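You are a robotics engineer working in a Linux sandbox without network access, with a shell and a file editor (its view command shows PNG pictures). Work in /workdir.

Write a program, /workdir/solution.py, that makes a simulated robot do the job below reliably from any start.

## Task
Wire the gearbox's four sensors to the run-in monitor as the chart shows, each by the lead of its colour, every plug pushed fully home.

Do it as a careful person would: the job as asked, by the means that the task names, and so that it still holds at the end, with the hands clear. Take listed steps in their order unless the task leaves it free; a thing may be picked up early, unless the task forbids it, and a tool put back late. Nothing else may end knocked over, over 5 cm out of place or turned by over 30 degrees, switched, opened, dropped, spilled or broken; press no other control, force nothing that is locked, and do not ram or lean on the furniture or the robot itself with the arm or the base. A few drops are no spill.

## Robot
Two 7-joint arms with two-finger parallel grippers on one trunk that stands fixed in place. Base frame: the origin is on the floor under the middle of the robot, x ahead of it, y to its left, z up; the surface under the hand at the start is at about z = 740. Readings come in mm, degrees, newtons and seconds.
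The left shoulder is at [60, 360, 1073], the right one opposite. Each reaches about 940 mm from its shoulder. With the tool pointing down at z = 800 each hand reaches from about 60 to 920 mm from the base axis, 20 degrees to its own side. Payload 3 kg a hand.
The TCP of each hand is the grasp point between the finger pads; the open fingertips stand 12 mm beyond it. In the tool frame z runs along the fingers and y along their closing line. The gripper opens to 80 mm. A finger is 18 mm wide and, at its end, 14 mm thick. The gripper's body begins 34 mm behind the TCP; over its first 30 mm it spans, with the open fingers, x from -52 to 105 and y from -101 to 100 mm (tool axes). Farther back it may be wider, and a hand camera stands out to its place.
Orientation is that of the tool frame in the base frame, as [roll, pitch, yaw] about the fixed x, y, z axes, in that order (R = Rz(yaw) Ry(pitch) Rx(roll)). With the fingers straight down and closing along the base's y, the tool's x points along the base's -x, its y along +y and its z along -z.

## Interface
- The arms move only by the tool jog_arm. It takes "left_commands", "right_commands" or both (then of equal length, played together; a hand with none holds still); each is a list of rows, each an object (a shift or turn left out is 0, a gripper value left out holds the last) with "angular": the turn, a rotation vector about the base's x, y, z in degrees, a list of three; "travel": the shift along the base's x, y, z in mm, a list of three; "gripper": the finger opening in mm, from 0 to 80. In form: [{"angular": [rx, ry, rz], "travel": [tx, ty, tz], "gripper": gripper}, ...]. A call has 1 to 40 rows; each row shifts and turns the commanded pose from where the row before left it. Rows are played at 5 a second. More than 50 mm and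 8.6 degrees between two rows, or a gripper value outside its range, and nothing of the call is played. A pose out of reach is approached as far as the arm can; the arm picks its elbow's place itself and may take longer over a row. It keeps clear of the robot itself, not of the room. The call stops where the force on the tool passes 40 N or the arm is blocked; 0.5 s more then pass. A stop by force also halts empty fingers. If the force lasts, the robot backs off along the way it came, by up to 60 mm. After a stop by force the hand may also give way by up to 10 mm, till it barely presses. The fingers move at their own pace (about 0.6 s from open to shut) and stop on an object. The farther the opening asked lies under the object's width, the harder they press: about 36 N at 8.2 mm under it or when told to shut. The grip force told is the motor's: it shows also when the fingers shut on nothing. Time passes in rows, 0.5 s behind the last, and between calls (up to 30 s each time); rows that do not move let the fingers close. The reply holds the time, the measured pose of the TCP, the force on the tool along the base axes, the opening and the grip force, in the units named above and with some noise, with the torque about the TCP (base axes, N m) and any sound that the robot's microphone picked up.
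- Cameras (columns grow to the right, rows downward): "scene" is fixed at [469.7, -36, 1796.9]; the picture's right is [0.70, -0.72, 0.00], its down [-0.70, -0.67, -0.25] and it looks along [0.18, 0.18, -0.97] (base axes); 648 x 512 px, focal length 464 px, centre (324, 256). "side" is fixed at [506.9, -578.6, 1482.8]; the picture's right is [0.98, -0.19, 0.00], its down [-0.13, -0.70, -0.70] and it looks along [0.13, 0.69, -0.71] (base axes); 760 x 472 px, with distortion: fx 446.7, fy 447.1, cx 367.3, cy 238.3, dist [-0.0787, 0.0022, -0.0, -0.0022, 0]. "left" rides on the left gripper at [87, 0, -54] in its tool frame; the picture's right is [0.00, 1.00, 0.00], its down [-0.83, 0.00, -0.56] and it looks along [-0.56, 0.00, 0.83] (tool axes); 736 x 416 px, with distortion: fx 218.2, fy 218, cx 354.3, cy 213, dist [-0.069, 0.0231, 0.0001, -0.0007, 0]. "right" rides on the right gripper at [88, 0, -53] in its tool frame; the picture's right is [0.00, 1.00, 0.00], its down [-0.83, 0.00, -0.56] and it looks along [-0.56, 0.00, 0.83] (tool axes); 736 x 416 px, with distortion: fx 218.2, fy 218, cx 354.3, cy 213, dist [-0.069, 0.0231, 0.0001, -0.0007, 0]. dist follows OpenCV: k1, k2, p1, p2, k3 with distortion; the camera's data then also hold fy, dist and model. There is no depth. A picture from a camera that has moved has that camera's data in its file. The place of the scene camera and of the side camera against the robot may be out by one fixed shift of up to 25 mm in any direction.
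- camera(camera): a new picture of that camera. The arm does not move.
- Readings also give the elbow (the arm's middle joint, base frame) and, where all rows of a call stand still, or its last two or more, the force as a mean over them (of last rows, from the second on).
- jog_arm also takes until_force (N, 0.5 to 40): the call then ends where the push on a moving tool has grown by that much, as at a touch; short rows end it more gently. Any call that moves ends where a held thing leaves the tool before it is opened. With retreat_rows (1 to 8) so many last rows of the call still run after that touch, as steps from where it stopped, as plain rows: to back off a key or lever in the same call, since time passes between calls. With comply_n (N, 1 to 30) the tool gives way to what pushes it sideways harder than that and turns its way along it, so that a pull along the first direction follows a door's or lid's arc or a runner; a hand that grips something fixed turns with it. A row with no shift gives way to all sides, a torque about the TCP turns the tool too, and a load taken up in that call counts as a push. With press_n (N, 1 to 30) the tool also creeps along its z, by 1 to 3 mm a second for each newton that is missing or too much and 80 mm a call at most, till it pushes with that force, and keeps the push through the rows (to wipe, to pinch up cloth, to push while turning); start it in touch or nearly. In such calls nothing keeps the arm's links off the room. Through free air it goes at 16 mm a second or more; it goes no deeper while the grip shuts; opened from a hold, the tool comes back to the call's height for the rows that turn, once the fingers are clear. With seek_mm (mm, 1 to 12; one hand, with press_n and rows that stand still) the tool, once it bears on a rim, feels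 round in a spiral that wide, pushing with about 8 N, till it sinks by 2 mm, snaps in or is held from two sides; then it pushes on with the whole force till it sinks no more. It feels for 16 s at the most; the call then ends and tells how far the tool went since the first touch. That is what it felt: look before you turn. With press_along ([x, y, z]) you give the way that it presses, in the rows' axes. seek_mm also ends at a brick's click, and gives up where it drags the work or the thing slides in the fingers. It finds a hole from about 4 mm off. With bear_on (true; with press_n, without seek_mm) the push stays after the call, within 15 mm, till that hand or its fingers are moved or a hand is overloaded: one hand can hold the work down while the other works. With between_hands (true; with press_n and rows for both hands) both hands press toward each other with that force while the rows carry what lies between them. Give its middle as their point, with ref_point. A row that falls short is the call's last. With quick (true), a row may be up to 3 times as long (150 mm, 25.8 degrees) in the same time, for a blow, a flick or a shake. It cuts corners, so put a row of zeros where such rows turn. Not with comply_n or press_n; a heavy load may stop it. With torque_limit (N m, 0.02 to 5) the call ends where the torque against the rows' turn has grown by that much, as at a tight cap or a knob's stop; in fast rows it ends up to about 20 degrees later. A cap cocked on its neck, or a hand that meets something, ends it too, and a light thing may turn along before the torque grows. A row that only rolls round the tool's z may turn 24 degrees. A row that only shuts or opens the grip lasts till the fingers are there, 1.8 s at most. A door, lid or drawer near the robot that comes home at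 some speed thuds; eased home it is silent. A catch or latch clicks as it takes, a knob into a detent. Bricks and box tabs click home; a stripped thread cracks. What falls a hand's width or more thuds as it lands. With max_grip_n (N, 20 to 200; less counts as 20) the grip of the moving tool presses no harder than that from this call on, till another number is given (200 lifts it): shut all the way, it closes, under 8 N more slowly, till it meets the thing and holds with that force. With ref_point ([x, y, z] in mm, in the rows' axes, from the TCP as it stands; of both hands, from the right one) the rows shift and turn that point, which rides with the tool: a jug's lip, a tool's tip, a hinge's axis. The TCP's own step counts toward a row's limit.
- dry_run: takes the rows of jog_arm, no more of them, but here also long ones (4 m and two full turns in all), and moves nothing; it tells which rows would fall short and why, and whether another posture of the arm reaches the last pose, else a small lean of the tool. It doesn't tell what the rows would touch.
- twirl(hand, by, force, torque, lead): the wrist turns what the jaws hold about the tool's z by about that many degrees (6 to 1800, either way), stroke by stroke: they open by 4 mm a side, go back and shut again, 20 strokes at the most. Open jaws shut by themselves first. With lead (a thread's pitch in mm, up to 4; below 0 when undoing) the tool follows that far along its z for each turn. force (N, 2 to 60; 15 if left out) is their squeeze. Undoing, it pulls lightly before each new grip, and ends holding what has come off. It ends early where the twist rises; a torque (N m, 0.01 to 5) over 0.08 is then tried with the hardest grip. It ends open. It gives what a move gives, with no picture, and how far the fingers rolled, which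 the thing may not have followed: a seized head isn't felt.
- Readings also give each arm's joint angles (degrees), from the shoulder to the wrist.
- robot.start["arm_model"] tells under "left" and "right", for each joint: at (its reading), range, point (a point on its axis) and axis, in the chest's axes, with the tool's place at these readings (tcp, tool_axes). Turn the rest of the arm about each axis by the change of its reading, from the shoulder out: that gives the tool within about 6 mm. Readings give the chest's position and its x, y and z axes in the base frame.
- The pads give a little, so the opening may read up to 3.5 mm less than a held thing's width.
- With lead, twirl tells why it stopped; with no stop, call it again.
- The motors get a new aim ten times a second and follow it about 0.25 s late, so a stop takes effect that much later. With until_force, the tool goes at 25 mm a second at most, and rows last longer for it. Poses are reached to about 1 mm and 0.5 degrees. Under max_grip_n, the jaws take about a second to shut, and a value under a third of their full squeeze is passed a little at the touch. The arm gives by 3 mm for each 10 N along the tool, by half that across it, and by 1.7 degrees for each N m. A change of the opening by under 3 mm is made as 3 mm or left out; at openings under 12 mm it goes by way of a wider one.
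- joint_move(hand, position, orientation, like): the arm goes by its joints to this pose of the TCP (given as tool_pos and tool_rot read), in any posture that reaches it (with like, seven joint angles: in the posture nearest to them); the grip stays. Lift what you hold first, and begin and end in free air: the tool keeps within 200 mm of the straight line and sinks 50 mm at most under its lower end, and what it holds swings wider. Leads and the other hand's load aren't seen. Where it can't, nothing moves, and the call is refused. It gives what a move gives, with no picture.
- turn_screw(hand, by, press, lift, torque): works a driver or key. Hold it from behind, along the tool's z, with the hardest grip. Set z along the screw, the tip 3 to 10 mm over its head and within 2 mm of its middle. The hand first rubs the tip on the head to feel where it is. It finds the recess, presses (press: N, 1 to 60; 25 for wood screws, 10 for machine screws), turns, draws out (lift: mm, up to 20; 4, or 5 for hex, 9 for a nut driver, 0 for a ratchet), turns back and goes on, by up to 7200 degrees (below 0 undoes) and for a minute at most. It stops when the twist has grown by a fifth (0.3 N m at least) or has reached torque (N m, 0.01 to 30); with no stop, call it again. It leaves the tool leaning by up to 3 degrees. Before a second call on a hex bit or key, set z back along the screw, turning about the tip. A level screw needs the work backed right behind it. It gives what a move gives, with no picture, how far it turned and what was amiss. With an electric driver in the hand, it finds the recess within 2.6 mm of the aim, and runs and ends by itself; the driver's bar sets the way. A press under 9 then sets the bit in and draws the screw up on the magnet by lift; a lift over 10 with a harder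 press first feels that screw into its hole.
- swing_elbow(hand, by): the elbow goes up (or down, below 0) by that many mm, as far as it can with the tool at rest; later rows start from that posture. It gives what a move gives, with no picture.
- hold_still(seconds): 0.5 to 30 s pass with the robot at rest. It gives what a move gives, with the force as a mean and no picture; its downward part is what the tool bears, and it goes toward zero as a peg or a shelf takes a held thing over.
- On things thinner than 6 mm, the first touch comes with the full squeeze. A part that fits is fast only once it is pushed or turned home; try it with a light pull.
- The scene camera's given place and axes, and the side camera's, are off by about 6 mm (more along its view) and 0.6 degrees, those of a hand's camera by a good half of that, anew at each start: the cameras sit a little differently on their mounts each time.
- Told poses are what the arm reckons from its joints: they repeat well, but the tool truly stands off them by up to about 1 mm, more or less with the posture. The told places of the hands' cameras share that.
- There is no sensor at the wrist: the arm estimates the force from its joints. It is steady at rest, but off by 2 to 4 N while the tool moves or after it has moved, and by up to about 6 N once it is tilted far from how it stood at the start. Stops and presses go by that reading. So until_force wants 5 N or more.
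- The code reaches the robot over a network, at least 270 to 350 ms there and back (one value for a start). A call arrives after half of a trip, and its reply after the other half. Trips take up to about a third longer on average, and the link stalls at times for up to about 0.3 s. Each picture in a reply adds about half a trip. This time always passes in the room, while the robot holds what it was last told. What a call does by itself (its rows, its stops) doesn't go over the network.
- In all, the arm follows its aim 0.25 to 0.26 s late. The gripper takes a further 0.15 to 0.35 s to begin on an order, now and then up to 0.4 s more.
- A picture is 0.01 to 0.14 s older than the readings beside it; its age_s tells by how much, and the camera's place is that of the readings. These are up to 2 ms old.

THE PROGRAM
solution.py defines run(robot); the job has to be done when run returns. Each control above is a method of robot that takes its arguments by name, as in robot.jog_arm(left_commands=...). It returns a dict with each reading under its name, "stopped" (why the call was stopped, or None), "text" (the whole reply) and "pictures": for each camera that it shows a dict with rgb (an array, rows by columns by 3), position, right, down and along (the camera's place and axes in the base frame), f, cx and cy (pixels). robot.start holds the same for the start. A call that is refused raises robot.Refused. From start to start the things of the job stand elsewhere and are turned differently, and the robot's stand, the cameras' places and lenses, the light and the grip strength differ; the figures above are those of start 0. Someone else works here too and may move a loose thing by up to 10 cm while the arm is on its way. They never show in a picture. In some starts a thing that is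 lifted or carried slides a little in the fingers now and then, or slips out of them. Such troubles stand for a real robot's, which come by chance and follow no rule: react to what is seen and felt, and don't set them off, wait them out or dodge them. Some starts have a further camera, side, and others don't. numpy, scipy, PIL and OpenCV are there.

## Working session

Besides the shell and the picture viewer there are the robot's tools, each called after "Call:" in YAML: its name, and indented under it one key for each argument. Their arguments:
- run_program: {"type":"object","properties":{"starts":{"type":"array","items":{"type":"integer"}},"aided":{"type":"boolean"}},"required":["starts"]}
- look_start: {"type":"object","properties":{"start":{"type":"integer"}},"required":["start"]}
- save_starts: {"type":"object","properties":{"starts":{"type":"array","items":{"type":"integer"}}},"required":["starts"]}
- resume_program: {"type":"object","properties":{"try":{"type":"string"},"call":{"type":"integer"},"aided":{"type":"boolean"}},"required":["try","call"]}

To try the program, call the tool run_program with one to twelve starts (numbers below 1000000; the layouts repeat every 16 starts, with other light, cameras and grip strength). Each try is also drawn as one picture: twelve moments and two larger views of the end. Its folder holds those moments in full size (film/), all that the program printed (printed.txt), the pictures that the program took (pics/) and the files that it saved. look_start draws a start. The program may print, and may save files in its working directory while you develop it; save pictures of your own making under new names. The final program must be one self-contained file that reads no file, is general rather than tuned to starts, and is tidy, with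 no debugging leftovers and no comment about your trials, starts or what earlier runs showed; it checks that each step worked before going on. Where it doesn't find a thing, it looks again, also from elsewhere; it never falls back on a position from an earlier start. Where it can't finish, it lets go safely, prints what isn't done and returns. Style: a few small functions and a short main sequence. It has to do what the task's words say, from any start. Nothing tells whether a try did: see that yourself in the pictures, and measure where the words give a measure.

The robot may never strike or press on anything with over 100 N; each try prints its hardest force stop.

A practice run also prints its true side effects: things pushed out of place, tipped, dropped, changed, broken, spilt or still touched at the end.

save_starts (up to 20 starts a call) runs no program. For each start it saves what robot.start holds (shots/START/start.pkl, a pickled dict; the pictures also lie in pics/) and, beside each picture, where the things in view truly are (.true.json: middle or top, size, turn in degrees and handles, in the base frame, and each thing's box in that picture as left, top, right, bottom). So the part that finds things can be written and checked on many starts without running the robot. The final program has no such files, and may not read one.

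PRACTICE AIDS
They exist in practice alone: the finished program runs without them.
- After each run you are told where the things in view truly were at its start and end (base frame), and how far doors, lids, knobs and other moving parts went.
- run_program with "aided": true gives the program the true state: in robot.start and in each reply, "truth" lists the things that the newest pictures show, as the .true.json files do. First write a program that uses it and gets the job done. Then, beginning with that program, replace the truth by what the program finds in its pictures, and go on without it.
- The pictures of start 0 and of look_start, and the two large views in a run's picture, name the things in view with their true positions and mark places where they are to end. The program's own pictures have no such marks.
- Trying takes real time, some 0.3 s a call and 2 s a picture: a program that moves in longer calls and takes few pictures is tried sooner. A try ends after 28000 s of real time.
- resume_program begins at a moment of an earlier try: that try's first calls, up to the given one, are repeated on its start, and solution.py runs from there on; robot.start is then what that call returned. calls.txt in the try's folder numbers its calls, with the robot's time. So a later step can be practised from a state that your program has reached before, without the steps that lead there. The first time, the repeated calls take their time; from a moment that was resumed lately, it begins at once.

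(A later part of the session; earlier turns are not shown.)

Call:
run_program:
  starts: [32,33,38,39,45,46]
  aided: true

```text
start 32: the program ran to its end; ended at 574 s after 304 calls; force stops 0; side effects: none; picture: runs/018_start32/film.png
truly, at the start (base frame, mm): red lead middle [574.0, 77.0, 743.0]; red plug middle [614.0, 358.0, 747.0], turned -8.0 degrees; red plug middle [535.0, -205.0, 747.0], turned -8.0 degrees; blue lead middle [611.0, 174.0, 743.0]; blue plug middle [647.0, 457.0, 747.0], turned -7.0 degrees; blue plug middle [576.0, -108.0, 747.0], turned -7.0 degrees; yellow lead middle [493.0, 22.0, 743.0]; yellow plug middle [535.0, 304.0, 747.0], turned -8.0 degrees; yellow plug middle [451.0, -259.0, 747.0], turned -8.0 degrees; green lead middle [463.0, 125.0, 743.0]; green plug middle [496.0, 408.0, 747.0], turned -6.0 degrees; green plug middle [430.0, -158.0, 747.0], turned -6.0 degrees
truly, at the end (base frame, mm): red lead middle [574.0, 173.0, 758.0]; red plug middle [670.0, 390.0, 786.0], turned -89.0 degrees; red plug middle [670.0, -36.0, 786.0], turned 91.0 degrees; blue lead middle [559.0, 182.0, 759.0]; blue plug middle [669.0, 330.0, 785.0], turned -85.0 degrees; blue plug middle [670.0, 68.0, 786.0], turned 90.0 degrees; yellow lead middle [567.0, 101.0, 754.0]; yellow plug middle [670.0, 270.0, 786.0], turned -87.0 degrees; yellow plug middle [669.0, -88.0, 785.0], turned 97.0 degrees; green lead middle [531.0, 136.0, 758.0]; green plug middle [670.0, 210.0, 786.0], turned -89.0 degrees; green plug middle [670.0, 16.0, 786.0], turned 92.0 degrees
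[]
gg:p gm:p ym:p rm:p bg:p m T rg:p yg:p bg:p bm:p m bm:p

start 33: the program ran to its end; ended at 606 s after 334 calls; force stops 0; side effects: none; picture: runs/018_start33/film.png
truly, at the start (base frame, mm): red lead middle [645.0, 79.0, 743.0]; red plug middle [588.0, 357.0, 747.0], turned 19.0 degrees; red plug middle [671.0, -205.0, 747.0], turned 5.0 degrees; blue lead middle [608.0, 146.0, 743.0]; blue plug middle [641.0, 429.0, 747.0], turned -1.0 degrees; blue plug middle [574.0, -136.0, 747.0], turned -6.0 degrees; yellow lead middle [502.0, 7.0, 743.0]; yellow plug middle [526.0, 291.0, 747.0], turned -4.0 degrees; yellow plug middle [477.0, -277.0, 747.0], turned -5.0 degrees; green lead middle [489.0, 100.0, 743.0]; green plug middle [508.0, 384.0, 747.0], turned -3.0 degrees; green plug middle [469.0, -184.0, 747.0], turned -4.0 degrees
truly, at the end (base frame, mm): red lead middle [581.0, 136.0, 751.0]; red plug middle [670.0, 340.0, 786.0], turned -90.0 degrees; red plug middle [651.0, -129.0, 747.0], turned 25.0 degrees; blue lead middle [538.0, 164.0, 755.0]; blue plug middle [670.0, 280.0, 786.0], turned -91.0 degrees; blue plug middle [670.0, 18.0, 786.0], turned 90.0 degrees; yellow lead middle [552.0, 43.0, 758.0]; yellow plug middle [670.0, 220.0, 786.0], turned -86.0 degrees; yellow plug middle [670.0, -138.0, 786.0], turned 91.0 degrees; green lead middle [530.0, 73.0, 759.0]; green plug middle [670.0, 160.0, 786.0], turned -87.0 degrees; green plug middle [670.0, -34.0, 786.0], turned 90.0 degrees
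the red plug for socket 1 of the gearbox is not lying as it was seen
no loose plug is seen where a hand can take it
no loose plug is seen where a hand can take it
no loose plug is seen where a hand can take it
no loose plug is seen where a hand can take it
no loose plug is seen where a hand can take it
no loose plug is seen where a hand can take it
no loose plug is seen where a hand can take it
no loose plug is seen where a hand can take it
no loose plug is seen where a hand can take it
no loose plug is seen where a hand can take it
no loose plug is seen where a hand can take it
no loose plug is seen where a hand can take it
no loose plug is seen where a hand can take it
no loose plug is seen where a hand can take it
no loose plug is seen where a hand can take it
no loose plug is seen where a hand can take it
['red plug for socket 3 of the monitor']
bm:p gg:p yg:p ym:p gm:p rg:p T bg:p rg:p T T T T T T T T T T T T T T T T

start 38: the program crashed; ended at 621 s after 335 calls; force stops 31, the hardest at 60 N; side effects: none; picture: runs/018_start38/film.png
truly, at the start (base frame, mm): red lead middle [719.0, -28.0, 743.0]; red plug middle [741.0, 255.0, 747.0], turned 2.0 degrees; red plug middle [693.0, -310.0, 747.0], turned 4.0 degrees; blue lead middle [688.0, 66.0, 743.0]; blue plug middle [716.0, 348.0, 747.0], turned -6.0 degrees; blue plug middle [673.0, -218.0, 747.0], turned -2.0 degrees; yellow lead middle [690.0, 69.0, 744.0]; yellow plug middle [654.0, 347.0, 747.0], turned 4.0 degrees; yellow plug middle [735.0, -210.0, 747.0], turned 9.0 degrees; green lead middle [711.0, 195.0, 743.0]; green plug middle [658.0, 469.0, 747.0], turned 11.0 degrees; green plug middle [762.0, -77.0, 747.0], turned -11.0 degrees
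truly, at the end (base frame, mm): red lead middle [660.0, 38.0, 752.0]; red plug middle [755.0, 258.0, 747.0], turned -69.0 degrees; red plug middle [768.0, -86.0, 786.0], turned 85.0 degrees; blue lead middle [646.0, 42.0, 755.0]; blue plug middle [698.0, 258.0, 747.0], turned -21.0 degrees; blue plug middle [770.0, 18.0, 786.0], turned 91.0 degrees; yellow lead middle [653.0, 29.0, 763.0]; yellow plug middle [765.0, 221.0, 785.0], turned -90.0 degrees; yellow plug middle [769.0, -137.0, 786.0], turned -89.0 degrees; green lead middle [573.0, 50.0, 810.0]; green plug middle [770.0, 160.0, 786.0], turned -90.0 degrees; green plug middle [608.0, 16.0, 748.0], turned 128.0 degrees
the right arm cannot reach its goal
the right arm cannot reach its goal
there is no free place for the green plug for socket 2 of the monitor
gg:t rg:p yg:p nosnap nosnap bm:p T gg:p yg:p ym:p rm:p T gm:p m T T T T T T T T T T T T T T T T T T T T T T T T T T T T T T T T
Traceback (most recent call last):
  File "solution.py", line 982, in run
    try: _run(robot)
         ~~~~^^^^^^^
  File "solution.py", line 905, in run
    site = survey(posts, ends, ((0, 0), (-50, 90), (30, -60))[troubles % 3])
  File "solution.py", line 855, in survey
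    travel(arm, Site(ends), lookout(arm, unit, shift), grip=OPEN)
    ~~~~~~^^^^^^^^^^^^^^^^^^^^^^^^^^^^^^^^^^^^^^^^^^^^^^^^^^^^^^^
  File "solution.py", line 653, in travel
    arm.move(*poses[1:], grip=grip)
    ~~~~~~~~^^^^^^^^^^^^^^^^^^^^^^^
  File "solution.py", line 210, in move
    raise Trouble(f"the {self.side} arm {reply['stopped'] or 'cannot reach its goal'}")
<run_path>.Trouble: the right arm stopped in row 2 (right hand): the force on the tool passed its limit at 56 N (the readings are from after the stop); the commanded pose is now the measured one

start 39: the program ran to its end; ended at 592 s after 305 calls; force stops 1, the hardest at 40 N; side effects: none; picture: runs/018_start39/film.png
truly, at the start (base frame, mm): red lead middle [774.0, 85.0, 743.0]; red plug middle [752.0, 369.0, 747.0], turned 5.0 degrees; red plug middle [795.0, -199.0, 747.0], turned 5.0 degrees; blue lead middle [683.0, 98.0, 743.0]; blue plug middle [725.0, 376.0, 747.0], turned -10.0 degrees; blue plug middle [663.0, -185.0, 747.0], turned -5.0 degrees; yellow lead middle [694.0, 253.0, 743.0]; yellow plug middle [632.0, 530.0, 747.0], turned 13.0 degrees; yellow plug middle [757.0, -25.0, 747.0], turned 13.0 degrees; green lead middle [552.0, 232.0, 743.0]; green plug middle [495.0, 511.0, 747.0], turned 12.0 degrees; green plug middle [610.0, -46.0, 747.0], turned 12.0 degrees
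truly, at the end (base frame, mm): red lead middle [671.0, 222.0, 765.0]; red plug middle [770.0, 440.0, 785.0], turned -85.0 degrees; red plug middle [770.0, 14.0, 786.0], turned 90.0 degrees; blue lead middle [652.0, 212.0, 757.0]; blue plug middle [770.0, 380.0, 785.0], turned -84.0 degrees; blue plug middle [770.0, 118.0, 786.0], turned 91.0 degrees; yellow lead middle [663.0, 162.0, 760.0]; yellow plug middle [770.0, 320.0, 785.0], turned -85.0 degrees; yellow plug middle [769.0, -38.0, 786.0], turned 92.0 degrees; green lead middle [633.0, 178.0, 756.0]; green plug middle [770.0, 260.0, 786.0], turned -87.0 degrees; green plug middle [770.0, 66.0, 786.0], turned 90.0 degrees
the right arm cannot reach its goal
the right arm cannot reach its goal
the right arm cannot reach its goal
the right arm cannot reach its goal
[]
ym:p T bg:m rm:t m yg:p gg:p gm:p T bm:p T bg:p rm:p T rg:p

start 45: the program crashed; ended at 660 s after 364 calls; force stops 0; side effects: none; picture: runs/018_start45/film.png
truly, at the start (base frame, mm): red lead middle [576.0, -119.0, 743.0]; red plug middle [550.0, 164.0, 747.0], turned 6.0 degrees; red plug middle [602.0, -403.0, 747.0], turned 6.0 degrees; blue lead middle [677.0, 98.0, 743.0]; blue plug middle [693.0, 383.0, 747.0], turned -6.0 degrees; blue plug middle [664.0, -186.0, 747.0], turned -2.0 degrees; yellow lead middle [634.0, -113.0, 743.0]; yellow plug middle [658.0, 161.0, 747.0], turned -21.0 degrees; yellow plug middle [649.0, -394.0, 747.0], turned 3.0 degrees; green lead middle [605.0, -28.0, 743.0]; green plug middle [605.0, 253.0, 747.0], turned -8.0 degrees; green plug middle [615.0, -311.0, 747.0], turned 1.0 degrees
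truly, at the end (base frame, mm): red lead middle [498.0, -51.0, 749.0]; red plug middle [564.0, 159.0, 747.0], turned -44.0 degrees; red plug middle [669.0, -186.0, 785.0], turned 95.0 degrees; blue lead middle [533.0, 44.0, 758.0]; blue plug middle [669.0, 180.0, 785.0], turned -89.0 degrees; blue plug middle [669.0, -82.0, 786.0], turned -90.0 degrees; yellow lead middle [553.0, -62.0, 758.0]; yellow plug middle [669.0, 120.0, 786.0], turned -90.0 degrees; yellow plug middle [670.0, -238.0, 786.0], turned 90.0 degrees; green lead middle [548.0, -35.0, 759.0]; green plug middle [670.0, 60.0, 786.0], turned -87.0 degrees; green plug middle [670.0, -134.0, 786.0], turned -90.0 degrees
no loose plug is seen where a hand can take it
no loose plug is seen where a hand can take it
the red plug for socket 1 of the gearbox is not lying as it was seen
no loose plug is seen where a hand can take it
no loose plug is seen where a hand can take it
the red plug for socket 1 of the gearbox is not lying as it was seen
no loose plug is seen where a hand can take it
no loose plug is seen where a hand can take it
there is no free place for the red plug for socket 1 of the gearbox
bg:t m yg:p gg:p bm:p rm:p ym:p gm:p bg:p T T rg:p T T T rg:p T T T rg:p m T T T T
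Traceback (most recent call last):
  File "solution.py", line 982, in run
    try: _run(robot)
         ~~~~^^^^^^^
  File "solution.py", line 905, in run
    site = survey(posts, ends, ((0, 0), (-50, 90), (30, -60))[troubles % 3])
  File "solution.py", line 855, in survey
    travel(arm, Site(ends), lookout(arm, unit, shift), grip=OPEN)
    ~~~~~~^^^^^^^^^^^^^^^^^^^^^^^^^^^^^^^^^^^^^^^^^^^^^^^^^^^^^^^
  File "solution.py", line 653, in travel
    arm.move(*poses[1:], grip=grip)
    ~~~~~~~~^^^^^^^^^^^^^^^^^^^^^^^
  File "solution.py", line 210, in move
    raise Trouble(f"the {self.side} arm {reply['stopped'] or 'cannot reach its goal'}")
<run_path>.Trouble: the left arm cannot reach its goal

start 46: the program ran to its end; ended at 635 s after 329 calls; force stops 0; side effects: none; picture: runs/018_start46/film.png
truly, at the start (base frame, mm): red lead middle [701.0, -26.0, 743.0]; red plug middle [738.0, 257.0, 747.0], turned -7.0 degrees; red plug middle [665.0, -308.0, 747.0], turned -7.0 degrees; blue lead middle [609.0, -48.0, 743.0]; blue plug middle [551.0, 220.0, 747.0], turned 38.0 degrees; blue plug middle [575.0, -327.0, 747.0], turned -9.0 degrees; yellow lead middle [664.0, 99.0, 743.0]; yellow plug middle [690.0, 383.0, 747.0], turned -2.0 degrees; yellow plug middle [635.0, -185.0, 747.0], turned -5.0 degrees; green lead middle [597.0, 126.0, 743.0]; green plug middle [624.0, 409.0, 747.0], turned -5.0 degrees; green plug middle [571.0, -158.0, 747.0], turned -5.0 degrees
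truly, at the end (base frame, mm): red lead middle [672.0, 38.0, 748.0]; red plug middle [747.0, 291.0, 747.0], turned -10.0 degrees; red plug middle [769.0, -137.0, 786.0], turned 91.0 degrees; blue lead middle [638.0, 71.0, 762.0]; blue plug middle [770.0, 230.0, 786.0], turned -91.0 degrees; blue plug middle [770.0, -32.0, 786.0], turned 92.0 degrees; yellow lead middle [665.0, 21.0, 761.0]; yellow plug middle [770.0, 170.0, 786.0], turned -88.0 degrees; yellow plug middle [770.0, -188.0, 786.0], turned -93.0 degrees; green lead middle [634.0, 39.0, 758.0]; green plug middle [770.0, 110.0, 786.0], turned -89.0 degrees; green plug middle [769.0, -84.0, 786.0], turned -90.0 degrees
the right arm cannot reach its goal
the right arm cannot reach its goal
no loose plug is seen where a hand can take it
no loose plug is seen where a hand can take it
no loose plug is seen where a hand can take it
no loose plug is seen where a hand can take it
no loose plug is seen where a hand can take it
no loose plug is seen where a hand can take it
no loose plug is seen where a hand can take it
no loose plug is seen where a hand can take it
no loose plug is seen where a hand can take it
no loose plug is seen where a hand can take it
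no loose plug is seen where a hand can take it
no loose plug is seen where a hand can take it
no loose plug is seen where a hand can take it
no loose plug is seen where a hand can take it
no loose plug is seen where a hand can take it
no loose plug is seen where a hand can take it
no loose plug is seen where a hand can take it
['red plug for socket 1 of the gearbox']
gg:p gm:p nosnap T bm:p T bg:p rm:p yg:p ym:p T T T T T T T T T T T T T T T T T
```

```bash
cd /workdir && cat dev/build.sh && wc -l dev/*.py && cat dev/p1.py
```

```text
cd /workdir; cat dev/p1.py dev/p2.py dev/p3.py > dev/core.py; if [ "$1" = final ]; then cp dev/core.py solution.py; else cat dev/core.py dev/dbg.py > solution.py; fi
    34 dev/base.py
   920 dev/core.py
    71 dev/dbg.py
    32 dev/geo.py
    16 dev/mont.py
   351 dev/p1.py
   188 dev/p2.py
   381 dev/p3.py
    14 dev/show.py
    20 dev/t1.py
    30 dev/t10.py
    27 dev/t11.py
    11 dev/t12.py
    24 dev/t13.py
    21 dev/t14.py
    26 dev/t15.py
    25 dev/t16.py
    13 dev/t17.py
    14 dev/t2.py
    14 dev/t3.py
    13 dev/t4.py
    10 dev/t5.py
    33 dev/t6.py
    40 dev/t7.py
    44 dev/t8.py
    22 dev/t9.py
    42 dev/tail1.py
  2436 total
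"""Wire the gearbox's four sensors to the run-in monitor as the chart shows.

Lengths are in mm and angles in degrees.  A hand's pose is [x, y, z, yaw, tilt]: at yaw 0
its camera is on the robot's side, and a tilt swings the fingers forward, away from the camera.
"""
import copy
import functools
import itertools
from dataclasses import dataclass
from types import SimpleNamespace

import cv2
import numpy as np
from scipy import ndimage, optimize
from scipy.spatial.transform import Rotation

UP = np.array([0.0, 0.0, 1.0])
OUTWARD = {'left': 1, 'right': -1}
COLOURS = {'red': (1, 0.7), 'yellow': (41, 0.78), 'green': (134, 0.55), 'blue': (224, 0.64)}

# A plug, measured from its middle toward its pin: parts as ((along, radius), (along, radius)).
BODY = ((-14.5, 7.25), (8.0, 7.25))
BOOT = ((-25.0, 3.0), (-14.5, 4.8))
SHOULDER, PIN_TIP, PLUG_RADIUS = 15.5, 25.5, 7.5

BENCH = 740.0
SOCKET_HEIGHT = 45.0
OPEN = 80.0
HOVER = 60.0
LEAD_REACH, TOW_REACH = 500.0, 660.0
MOVE_COST, HOPELESS = 12.0, 60.0


class Trouble(Exception):
    """A step did not work."""


# ---------------------------------------------------------------- geometry

def way(yaw):
    """The level unit vector with this heading."""
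    return np.array([np.cos(np.radians(yaw)), np.sin(np.radians(yaw)), 0.0])


def wrap(angle):
    return (angle + 180) % 360 - 180


def tool_axes(yaw, tilt):
    return Rotation.from_euler('ZY', [yaw, 180 - tilt], degrees=True).as_matrix()


def pose_of(point, yaw, tilt):
    return np.array([*point, yaw, tilt], float)


def raised(pose, by):
    return pose + [0, 0, by, 0, 0]


def grid(*ranges):
    """All combinations of the values, one to a row."""
    return np.stack(np.meshgrid(*ranges, indexing='ij'), -1).reshape(-1, len(ranges))


def climb(score, start, step):
    """The local maximum of score near start, and its value."""
    simplex = np.asarray(start, float) + np.vstack([np.zeros(len(step)), np.diag(step)])
    best = optimize.minimize(lambda x: -score(x), start, method='Nelder-Mead',
                             options={'initial_simplex': simplex, 'xatol': 0.03, 'fatol': 1e-4})
    return best.x, -best.fun


# ---------------------------------------------------------------- cameras

class View:
    """A picture and its camera, corrected by mount: a shift in its own axes and a roll.

    Colours are judged against the bench's; if it isn't given, the picture must look down on the bench.
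    """

    def __init__(self, picture, mount=(0, 0, 0, 0), bench=None):
        told = Rotation.from_matrix([picture['right'], picture['down'], picture['along']]).as_matrix()
        self.place = picture['position'] + np.asarray(mount[:3], float) @ told
        self.axes = Rotation.from_euler('z', mount[3], degrees=True).as_matrix() @ told
        self.focal = np.array([picture['f'], picture.get('fy', picture['f'])])
        self.centre = np.array([picture['cx'], picture['cy']])
        self.dist = picture.get('dist', np.zeros(5))
        self.rgb = np.asarray(picture['rgb'], np.float32)
        height, width = self.rgb.shape[:2]
        near = self.rgb[height // 6:height // 2, width // 4:3 * width // 4]
        self.bench = np.median(near, (0, 1)) + 1 if bench is None else bench

    def pixels(self, points):
        x, y, depth = np.moveaxis((points - self.place) @ self.axes.T, -1, 0)
        x, y = (np.clip(c / np.maximum(depth, 1e-3), -4, 4) for c in (x, y))
        k1, k2, p1, p2, k3 = self.dist
        r2 = x * x + y * y
        gain = 1 + r2 * (k1 + r2 * (k2 + r2 * k3))
        bent = np.stack([x * gain + 2 * p1 * x * y + p2 * (r2 + 2 * x * x),
                         y * gain + 2 * p2 * x * y + p1 * (r2 + 2 * y * y)], -1)
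        return bent * self.focal + self.centre

    def read(self, layer, points):
        """The values of a picture-sized layer where the points are seen."""
        return sample(layer, self.pixels(points))

    def grey(self, blur):
        return cv2.GaussianBlur(np.sqrt(self.rgb.mean(2)), (0, 0), blur)


def sample(layer, pixels):
    if layer.ndim == 3:
        return np.stack([sample(layer[..., c], pixels) for c in range(layer.shape[2])], -1)
    return ndimage.map_coordinates(layer, [pixels[..., 1], pixels[..., 0]], order=1)


def edge_normals(edges, inside):
    """Unit normals, pointing away from inside, of edges given as (edge, point along it, pixel)."""
    along = edges[:, -1] - edges[:, 0]
    normals = along[:, ::-1] * [1, -1] / np.linalg.norm(along, axis=1, keepdims=True)
    return (normals * np.sign(((edges.mean(1) - inside) * normals).sum(1))[:, None])[:, None]


def pad_edges():
    """Points along the outline of the two open black finger pads, in the tool frame."""
    near, far, top, tip, inner, outer = 8.9, -10.3, -3.6, 10.25, OPEN / 2 + 2.5, OPEN / 2 + 9.35
    corners = np.array([[near, inner, tip], [near, outer, tip], [near, outer, top],
                        [far, outer, top], [far, inner, top]])
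    t = np.linspace(0.15, 0.85, 8)[:, None]
    edges = corners[:-1, None] * (1 - t) + corners[1:, None] * t
    return np.concatenate([edges, edges * [1, -1, 1]])


def fit_mount(shots):
    """How a hand camera sits on its mount, from (picture, tcp, tool axes) with open fingers."""
    seen = []
    for picture, tcp, axes in shots:
        view = View(picture)
        points = tcp + pad_edges() @ axes.T
        outline = view.pixels(points)
        inside = outline.reshape(2, -1, 2).mean(1).repeat(4, 0)
        seen.append((view, view.grey(1.0), points, edge_normals(outline, inside)))

    def contrast(shift, roll=0.0):
        total = 0
        for view, grey, points, normals in seen:
            local = (points - view.place) @ view.axes.T - np.asarray(shift)[..., None, None, :]
            local = local @ Rotation.from_euler('z', roll, degrees=True).as_matrix().T
            outline = view.pixels(view.place + local @ view.axes)
            step = sample(grey, outline + normals) - sample(grey, outline - normals)
            total = total + np.tanh(step / 3).mean((-1, -2))
        return total / len(seen)

    shifts = grid(np.arange(-12, 12.1, 1), np.arange(-12, 12.1, 1), np.arange(-12, 12.1, 2))
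    start = shifts[contrast(shifts).argmax()]
    mount, fit = climb(lambda m: contrast(m[:3], m[3]), [*start, 0], [0.7, 0.7, 1.0, 0.3])
    if fit < 0.3:
        raise Trouble('the finger pads are not seen')
    return mount


# ---------------------------------------------------------------- arms

class Arm:
    def __init__(self, robot, side):
        self.robot, self.side = robot, side
        self.reply = robot.start
        self.mount = np.zeros(4)
        self.bench = None
        self.yaw = 0.0

    def reading(self, name):
        return np.array(self.reply[f'{self.side}_{name}'], float)

    def axes(self):
        return Rotation.from_euler('xyz', self.reading('tool_rot'), degrees=True).as_matrix()

    def pose(self):
        x_axis, y_axis, z_axis = self.axes().T
        self.yaw += wrap(np.degrees(np.arctan2(-y_axis[0], y_axis[1])) - self.yaw)
        return pose_of(self.reading('tool_pos'), self.yaw, np.degrees(np.arctan2(-x_axis[2], -z_axis[2])))

    def rows(self, poses, step, turn):
        """Rows that lead through the poses, at most step mm and turn degrees each."""
        here, axes, rows = self.pose(), self.axes(), []
        for goal in poses:
            change = goal - here
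            count = int(max(np.linalg.norm(change[:3]) / step, np.linalg.norm(change[3:]) / turn)) + 1
            for k in range(1, count + 1):
                turned = tool_axes(*(here + change * k / count)[3:])
                rows.append({'travel': (change[:3] / count).tolist(),
                             'angular': Rotation.from_matrix(turned @ axes.T).as_rotvec(degrees=True).tolist()})
                axes = turned
            here = goal
        return rows

    def jog(self, rows, **options):
        self.reply = self.robot.jog_arm(**{f'{self.side}_commands': rows}, **options)
        self.pose()
        return self.reply

    def move(self, *poses, grip=None, step=35.0):
        rows = self.rows(poses, step, 7.5) + [{}, {}]
        if grip is not None:
            rows[0]['gripper'] = grip
        for first in range(0, len(rows), 40):
            reply = self.jog(rows[first:first + 40])
            if reply['stopped'] or 'out of reach' in reply['text']:
                raise Trouble(f"the {self.side} arm {reply['stopped'] or 'cannot reach its goal'}")

    def feel(self, goal, step=2.5):
        """Go slowly to the goal, or till something is touched.  Returns the distance left."""
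        rows = self.rows([goal], step, 3.0) + [{}]
        for first in range(0, len(rows), 40):
            if self.jog(rows[first:first + 40], until_force=10)['stopped']:
                break
        return np.linalg.norm((self.pose() - goal)[:3])

    def grip(self, opening):
        self.jog([{'gripper': float(opening)}, {}, {}])
        return self.reading('width')

    def reaches(self, *poses):
        rows = next(rows for scale in (1, 1.5, 2, 4) if len(rows := self.rows(poses, 45 * scale, 8 * scale)) <= 40)
        return 'fall short' not in self.robot.dry_run(**{f'{self.side}_commands': rows})['text']

    def picture(self):
        return self.robot.camera(camera=self.side)['pictures'][self.side]

    def look(self):
        return View(self.picture(), self.mount, self.bench)

    def calibrate(self):
        """Measure the camera's mount on the finger pads, seen against the bare bench."""
        shots = []
        for y in (330, 260, 190):
            self.move(pose_of([380, y * OUTWARD[self.side], 1020], 0, -20), grip=OPEN)
            shots.append((self.picture(), self.reading('tool_pos'), self.axes()))
        self.mount = fit_mount(shots)


# ---------------------------------------------------------------- gearbox and monitor

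@dataclass(eq=False)
class Unit:
    """A box with a row of four sockets.  Its own axes: into it, to the left, up from the bench."""
    name: str
    pitch: float
    blocks: list            # (front, back, middle, half width, height); the first is the housing
    tilts: tuple            # tilts of the hand that let it push a plug home here
    origin: np.ndarray = None
    yaw: float = 0.0

    def at(self, local):
        return self.origin + np.asarray(local, float) @ np.array([way(self.yaw), way(self.yaw + 90), UP])


@dataclass(eq=False)
class End:
    """One end of a lead, the socket it belongs in and the arm that serves that socket."""
    colour: str
    arm: Arm
    unit: Unit
    index: int              # of the socket, from the left
    state: str = 'loose'    # then 'started', then 'home'
    plug: 'Plug' = None     # where it was last seen lying
    partner: 'End' = None
    failures: np.ndarray = 0.0      # a penalty for each kind of grasp

    def at(self, local):
        """A point given from the mouth of the socket."""
        return self.unit.at(np.add(local, [0, (1.5 - self.index) * self.unit.pitch, SOCKET_HEIGHT]))

    def __str__(self):
        return f'{self.colour} plug for socket {self.index + 1} of the {self.unit.name}'


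def new_units():
    bosses = [(0, 25, middle, 13, 58) for middle in (90, 30, -30, -90)]
    gearbox = Unit('gearbox', 60.0, [(25, 125, 0, 121, 122), (19, 131, 0, 130, 93), (0, 150, 0, 149, 15),
                                     (60, 90, 0, 157, 65), (52, 98, 0, 24, 168), (63, 87, 0, 108, 132),
                                     *bosses], (10, 20, 30))
    monitor = Unit('monitor', 52.0, [(0, 128, 0, 115, 118), (8, 120, 0, 132, 8)], (30,))
    return gearbox, monitor


def find_housing(unit, view):
    """Place the unit roughly by its top: the gearbox's is blue, the monitor's pale."""
    front, back, _, half, height = unit.blocks[0]
    cell = 4.0
    xs, ys = np.arange(450, 1100, cell), np.arange(-650, 750, cell)
    points = grid(xs, ys, [BENCH + height]).reshape(len(xs), len(ys), 3)
    red, green, blue = np.moveaxis(view.read(view.rgb, points) / view.bench, -1, 0)
    top = (blue > 1.35 * green) & (blue > 1.9 * red) if unit.name == 'gearbox' else (red > 1.25) & (red > blue)
    inner = np.array([back - front, 2 * half]) // cell
    share = [ndimage.uniform_filter(top.astype(float), size.astype(int), mode='constant') * size.prod()
             for size in (inner, inner + 12)]
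    fit = share[0] / inner.prod() - (share[1] - share[0]) / ((inner + 12).prod() - inner.prod())
    i, j = np.unravel_index(fit.argmax(), fit.shape)
    unit.origin, unit.yaw = np.array([xs[i] - (front + back) / 2, ys[j], BENCH]), 0.0
    return fit[i, j] > 0.4


def hole_fit(view, grey, centres, yaw):
    """How much each centre on an upright face looks like a dark hole in a lighter ring."""
    offsets = grid(np.arange(-4.2, 4.3, 0.7), np.arange(-4.2, 4.3, 0.7))
    offsets = offsets[np.hypot(*offsets.T) < 4.3]
    pattern = np.tanh((np.hypot(*offsets.T) - 3.1) / 0.7)
    pattern = (pattern - pattern.mean()) / pattern.std()
    seen = view.read(grey, centres[..., None, :] + offsets @ [way(yaw + 90), UP])
    return (seen * pattern).mean(-1) / (seen.std(-1) + 0.1)


def find_sockets(unit, view, reach):
    """Fit the row of sockets within reach mm of where the unit is thought to be."""
    grey = view.grey(0.6)

    def fit(shifts, turn):
        row = np.outer((1.5 - np.arange(4)) * unit.pitch, way(unit.yaw + turn + 90))
        centres = unit.origin + SOCKET_HEIGHT * UP + np.asarray(shifts)[..., None, :] + row
        return hole_fit(view, grey, centres, unit.yaw + turn)

    span = np.linspace(-reach, reach, 23)
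    shifts = grid(span, span, [-2, 0, 2])
    scores = np.array([fit(shifts, turn).mean(-1) for turn in (-4, 0, 4)])
    starts = [[*shifts[k], 4 * t - 4] for t, k in enumerate(scores.argmax(1))]
    best, _ = max((climb(lambda x: fit(x[:3], x[3]).mean(), start, [1, 1, 1, 1]) for start in starts),
                  key=lambda found: found[1])
    each = np.sort(fit(best[:3], best[3]))
    if each[1] < 0.6 or each[0] < 0.2 or abs(best[2]) > 6:
        return False
    unit.origin, unit.yaw = unit.origin + best[:3], unit.yaw + best[3]
    return True


def locate(arm, unit):
    """Find a unit from above, then measure its sockets from two nearer places."""
    for x, y in ((430, 200), (480, 80), (380, 320), (530, 260)):
        arm.move(pose_of([x, y * OUTWARD[arm.side], 1060], 0, 15), grip=OPEN)
        if not find_housing(unit, arm.look()):
            continue
        arm.move(pose_of(unit.at([-95, 0, 115]), unit.yaw, 30))
        if not find_sockets(unit, arm.look(), 22):
            continue
        arm.move(pose_of(unit.at([-45, 0, 90]), unit.yaw, 30))
        found = find_sockets(unit, arm.look(), 3)
        arm.move(pose_of(unit.at([-95, 0, 150]), unit.yaw, 20))
        if found:
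            return
    raise Trouble(f'the {unit.name} is not found')
```

```bash
cd /workdir && cat dev/p2.py
```

```text
# ---------------------------------------------------------------- seeing plugs

def tint(view, colour):
    """For each pixel, from 0 to 1, how plainly it shows this colour."""
    hue, strength = COLOURS[colour]
    hues, saturation, value = cv2.split(cv2.cvtColor(view.rgb / view.bench, cv2.COLOR_RGB2HSV))
    near = np.clip((28 - np.abs(wrap(hues - hue))) / 10, 0, 1)
    return near * np.clip((saturation * value / (value + 0.1) - 0.08) / (strength - 0.16), 0, 1)


def outline_distance(view, centre, axis, part, pixels):
    """How far the pixels lie outside the outline of a round part of a plug."""
    side = np.cross(UP, axis)
    angles = np.arange(12) * np.pi / 6
    ring = np.outer(np.cos(angles), side) + np.outer(np.sin(angles), np.cross(axis, side))
    rims = np.concatenate([centre + along * axis + radius * ring for along, radius in part])
    corners = cv2.convexHull(view.pixels(rims).astype(np.float32))[:, 0]
    edges = np.roll(corners, -1, 0) - corners
    normals = edges[:, ::-1] * [1, -1] / (np.linalg.norm(edges, axis=1, keepdims=True) + 1e-9)
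    return (pixels @ normals.T - (corners * normals).sum(1)).max(-1)


class Patch:
    """The part of a picture round a place where a plug of this colour is expected."""

    def __init__(self, view, layer, place, radius):
        column, row = view.pixels(place)
        reach = radius * view.focal[0] / np.linalg.norm(place - view.place) * 1.25
        height, width = layer.shape
        self.view = view
        self.pixels = grid(np.arange(max(int(column - reach), 0), min(int(column + reach), width)),
                           np.arange(max(int(row - reach), 0), min(int(row + reach), height)))
        self.seen = layer[self.pixels[:, 1], self.pixels[:, 0]]

    def match(self, centre, axis):
        """From 0 to 1, how well a plug with this centre and axis explains the coloured pixels."""
        outside = outline_distance(self.view, centre, axis, BODY, self.pixels)
        body = np.clip(0.5 - outside / 1.5, 0, 1)
        weight = np.clip(4 - outside, 0, 1)
        if (self.view.place - centre) @ axis < BODY[0][0]:
            weight = weight * np.clip(outline_distance(self.view, centre, axis, BOOT, self.pixels), 0, 1)
        return 2 * (weight * body * self.seen).sum() / ((weight * (body ** 2 + self.seen ** 2)).sum() + 1e-6)


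@dataclass(eq=False)
class Plug:
    colour: str
    centre: np.ndarray
    heading: float
    fit: float = 0.0


def fit_lying(view, layer, plug):
    """The plug on the bench that best explains the picture, starting from a guess."""
    patch = Patch(view, layer, plug.centre, 30)
    (x, y, heading), fit = climb(lambda p: patch.match(np.array([p[0], p[1], plug.centre[2]]), way(p[2])),
                                 [*plug.centre[:2], plug.heading], [3, 3, 10])
    return Plug(plug.colour, np.array([x, y, plug.centre[2]]), wrap(heading), fit)


def likeness(view, layer, centre, headings):
    """For each heading, how much a coloured body, a black boot and a cord are seen in line."""
    def at(layer, along, across):
        offsets = grid(along, across) @ np.array([[way(h), way(h + 90)] for h in headings])
        return view.read(layer, centre + offsets).reshape(len(headings), len(along), len(across))

    brightness = (view.rgb / view.bench).max(2)
    body = at(layer, [-8, -4, 0, 4, 8], [-4, 0, 4]).mean((1, 2))
    beside = at(layer, [-8, 0, 8], [-12, 12]).mean((1, 2)) + at(layer, [-16, 16], [-3, 3]).mean((1, 2))
    cord = at(layer, [-27, -32, -37], np.arange(-8, 9, 2)).max(2).mean(1)
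    boot = at(brightness, [-15, -17, -19], [0]).mean((1, 2)) / np.median(at(brightness, [-17], [-14, 14]))
    return body - beside / 2 + 0.4 * cord + 0.4 * np.clip(1 - boot, 0, 1)


def find_lying(view, layer, colour, spot):
    """The plug whose body is seen at this spot."""
    headings = np.arange(-180, 180, 10)
    scores = likeness(view, layer, spot, headings)
    heading = headings[scores.argmax()]
    plug = fit_lying(view, layer, Plug(colour, spot + 3 * way(heading), heading))
    both = likeness(view, layer, plug.centre - 3 * way(plug.heading), [plug.heading, plug.heading + 180])
    if both[1] > both[0]:
        plug = fit_lying(view, layer, Plug(colour, plug.centre - 6 * way(plug.heading), plug.heading + 180))
    return plug


def without_units(view, layer, ends):
    """The layer with the units and the plugs in them blanked: the gearbox is blue, one socket brass."""
    boxes = [unit.at(grid([front - 2, back], [middle - half - 2, middle + half + 2], [10 if front else 30, height + 2]))
             for unit in {end.unit for end in ends} for front, back, middle, half, height in unit.blocks if height > 20]
    boxes += [end.at(grid([-42, 0], [-10, 10], [-9, 9])) for end in ends if end.state != 'loose']
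    layer = layer.copy()
    for corners in boxes:
        cv2.fillConvexPoly(layer, cv2.convexHull(view.pixels(corners).astype(np.int32)), 0.0)
    return layer


# ---------------------------------------------------------------- the bench map

def hand_points(opening):
    """Points on the parts of the hand that can meet something, in the tool frame."""
    fingers = [grid(np.linspace(-9, 9, 5), side * (opening / 2 + np.linspace(0, thick, 5)), [z])
               for z, thick in ((12, 14), (0, 16), (-15, 21), (-30, 26)) for side in (-1, 1)]
    body = [grid([x], np.linspace(-101, 101, 26), [z])
            for x, z in ((-20, -34), (0, -34), (20, -34), (-31, -55), (31, -55), (-31, -100), (31, -100))]
    cameras = [grid([x], np.linspace(-24, 24, 7), [z])
               for x, z in ((-28, -45), (-40, -45), (-52, -45), (-52, -82), (50, -62), (74, -63), (81, -54),
                            (88, -43), (95, -48), (103, -52), (110, -57), (96, -79))]
    wrist = [np.array([60 * way(angle) + z * UP for angle in range(0, 360, 15)]) for z in (-130, -200)]
    return np.concatenate(fingers + body + cameras + wrist)


class Site:
    """A map of the bench: the heights of what the hands must not touch, and where the cords lie."""
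    CELL = 2.0

    def __init__(self, ends):
        units = {end.unit for end in ends}
        middle = np.mean([unit.origin for unit in units], 0)
        self.level = middle[2]
        self.corner = middle[:2] - [400, 620]
        self.heights = np.zeros((330, 620), np.float32)
        self.cords = {}
        for unit in units:
            for front, back, centre, half, height in [*unit.blocks, (120, 300, 0, 600, 150)]:
                self.add(unit.at(grid([front - 4, back + 4], [centre - half - 4, centre + half + 4], [0])), height + 4)
        self.heights = self.plus(seated=[end for end in ends if end.state != 'loose']).heights

    def cells(self, points):
        index = np.rint((points[..., :2] - self.corner) / self.CELL).astype(int)
        return tuple(np.clip(index[..., k], 0, self.heights.shape[k] - 1) for k in (0, 1))

    def points(self, height):
        rows, columns = self.heights.shape
        flat = grid(np.arange(rows), np.arange(columns)) * self.CELL + self.corner
        return np.c_[flat, np.full(len(flat), self.level + height)].reshape(rows, columns, 3)

    def add(self, corners, height):
        outline = cv2.convexHull(np.stack(self.cells(corners)[::-1], -1).astype(np.int32))
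        block = cv2.fillConvexPoly(np.zeros_like(self.heights), outline, float(height))
        self.heights = np.maximum(self.heights, block)

    def plus(self, lying=(), seated=(), margin=0):
        """A copy with these plugs lying about, these ends plugged in, and everything grown by a margin."""
        site = copy.copy(self)
        for plug in lying:
            frame = [way(plug.heading), way(plug.heading + 90)]
            site.add(plug.centre + grid([-24, 25], [-9, 9]) @ frame, 2 * PLUG_RADIUS + 1)
        for end in seated:
            site.add(end.at(grid([-58, 0], [-9, 9], [0])), SOCKET_HEIGHT + 9)
        if margin:
            site.heights = ndimage.maximum_filter(site.heights, int(2 * margin / self.CELL) + 1) + margin
        return site

    def clearance(self, points):
        """How far the lowest of each set of points is above what is under it."""
        return (points[..., 2] - self.level - self.heights[self.cells(points)]).min(-1)

    def other_cords(self, colour):
        return np.max([cords for other, cords in self.cords.items() if other != colour], 0)


def placed(poses, opening):
    """The hand's points at each of these poses."""
    poses = np.asarray(poses)
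    axes = np.array([tool_axes(*pose[3:]).T for pose in poses])
    return poses[:, None, :3] + hand_points(opening) @ axes


def find_plugs(site, views, ends, colour):
    """The plugs of this colour seen lying on the bench, the surest first.  Maps its cord as well."""
    points = site.points(5.0)
    nearest = np.argmin([np.linalg.norm(points - view.place, axis=-1) for view in views], 0)
    layers = [without_units(view, tint(view, colour), ends) for view in views]
    seen = np.choose(nearest, [cv2.remap(layer, view.pixels(points).astype(np.float32), None, cv2.INTER_LINEAR)
                               for layer, view in zip(layers, views)])
    site.cords[colour] = seen
    solid = cv2.GaussianBlur(seen, (0, 0), 2.5) * (cv2.blur(seen, (31, 31)) < 0.35) * (site.heights < 60)
    plugs = []
    while len(plugs) < 6 and solid.max() > 0.45:
        cell = np.unravel_index(solid.argmax(), solid.shape)
        view, layer = views[nearest[cell]], layers[nearest[cell]]
        sight = view.place - points[cell]
        plugs.append(find_lying(view, layer, colour, points[cell] + sight / sight[2] * (PLUG_RADIUS - 5.0)))
        solid[np.linalg.norm(points - points[cell], axis=-1) < 22] = 0
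    return sorted((plug for plug in plugs if plug.fit > 0.78), key=lambda plug: -plug.fit)
```

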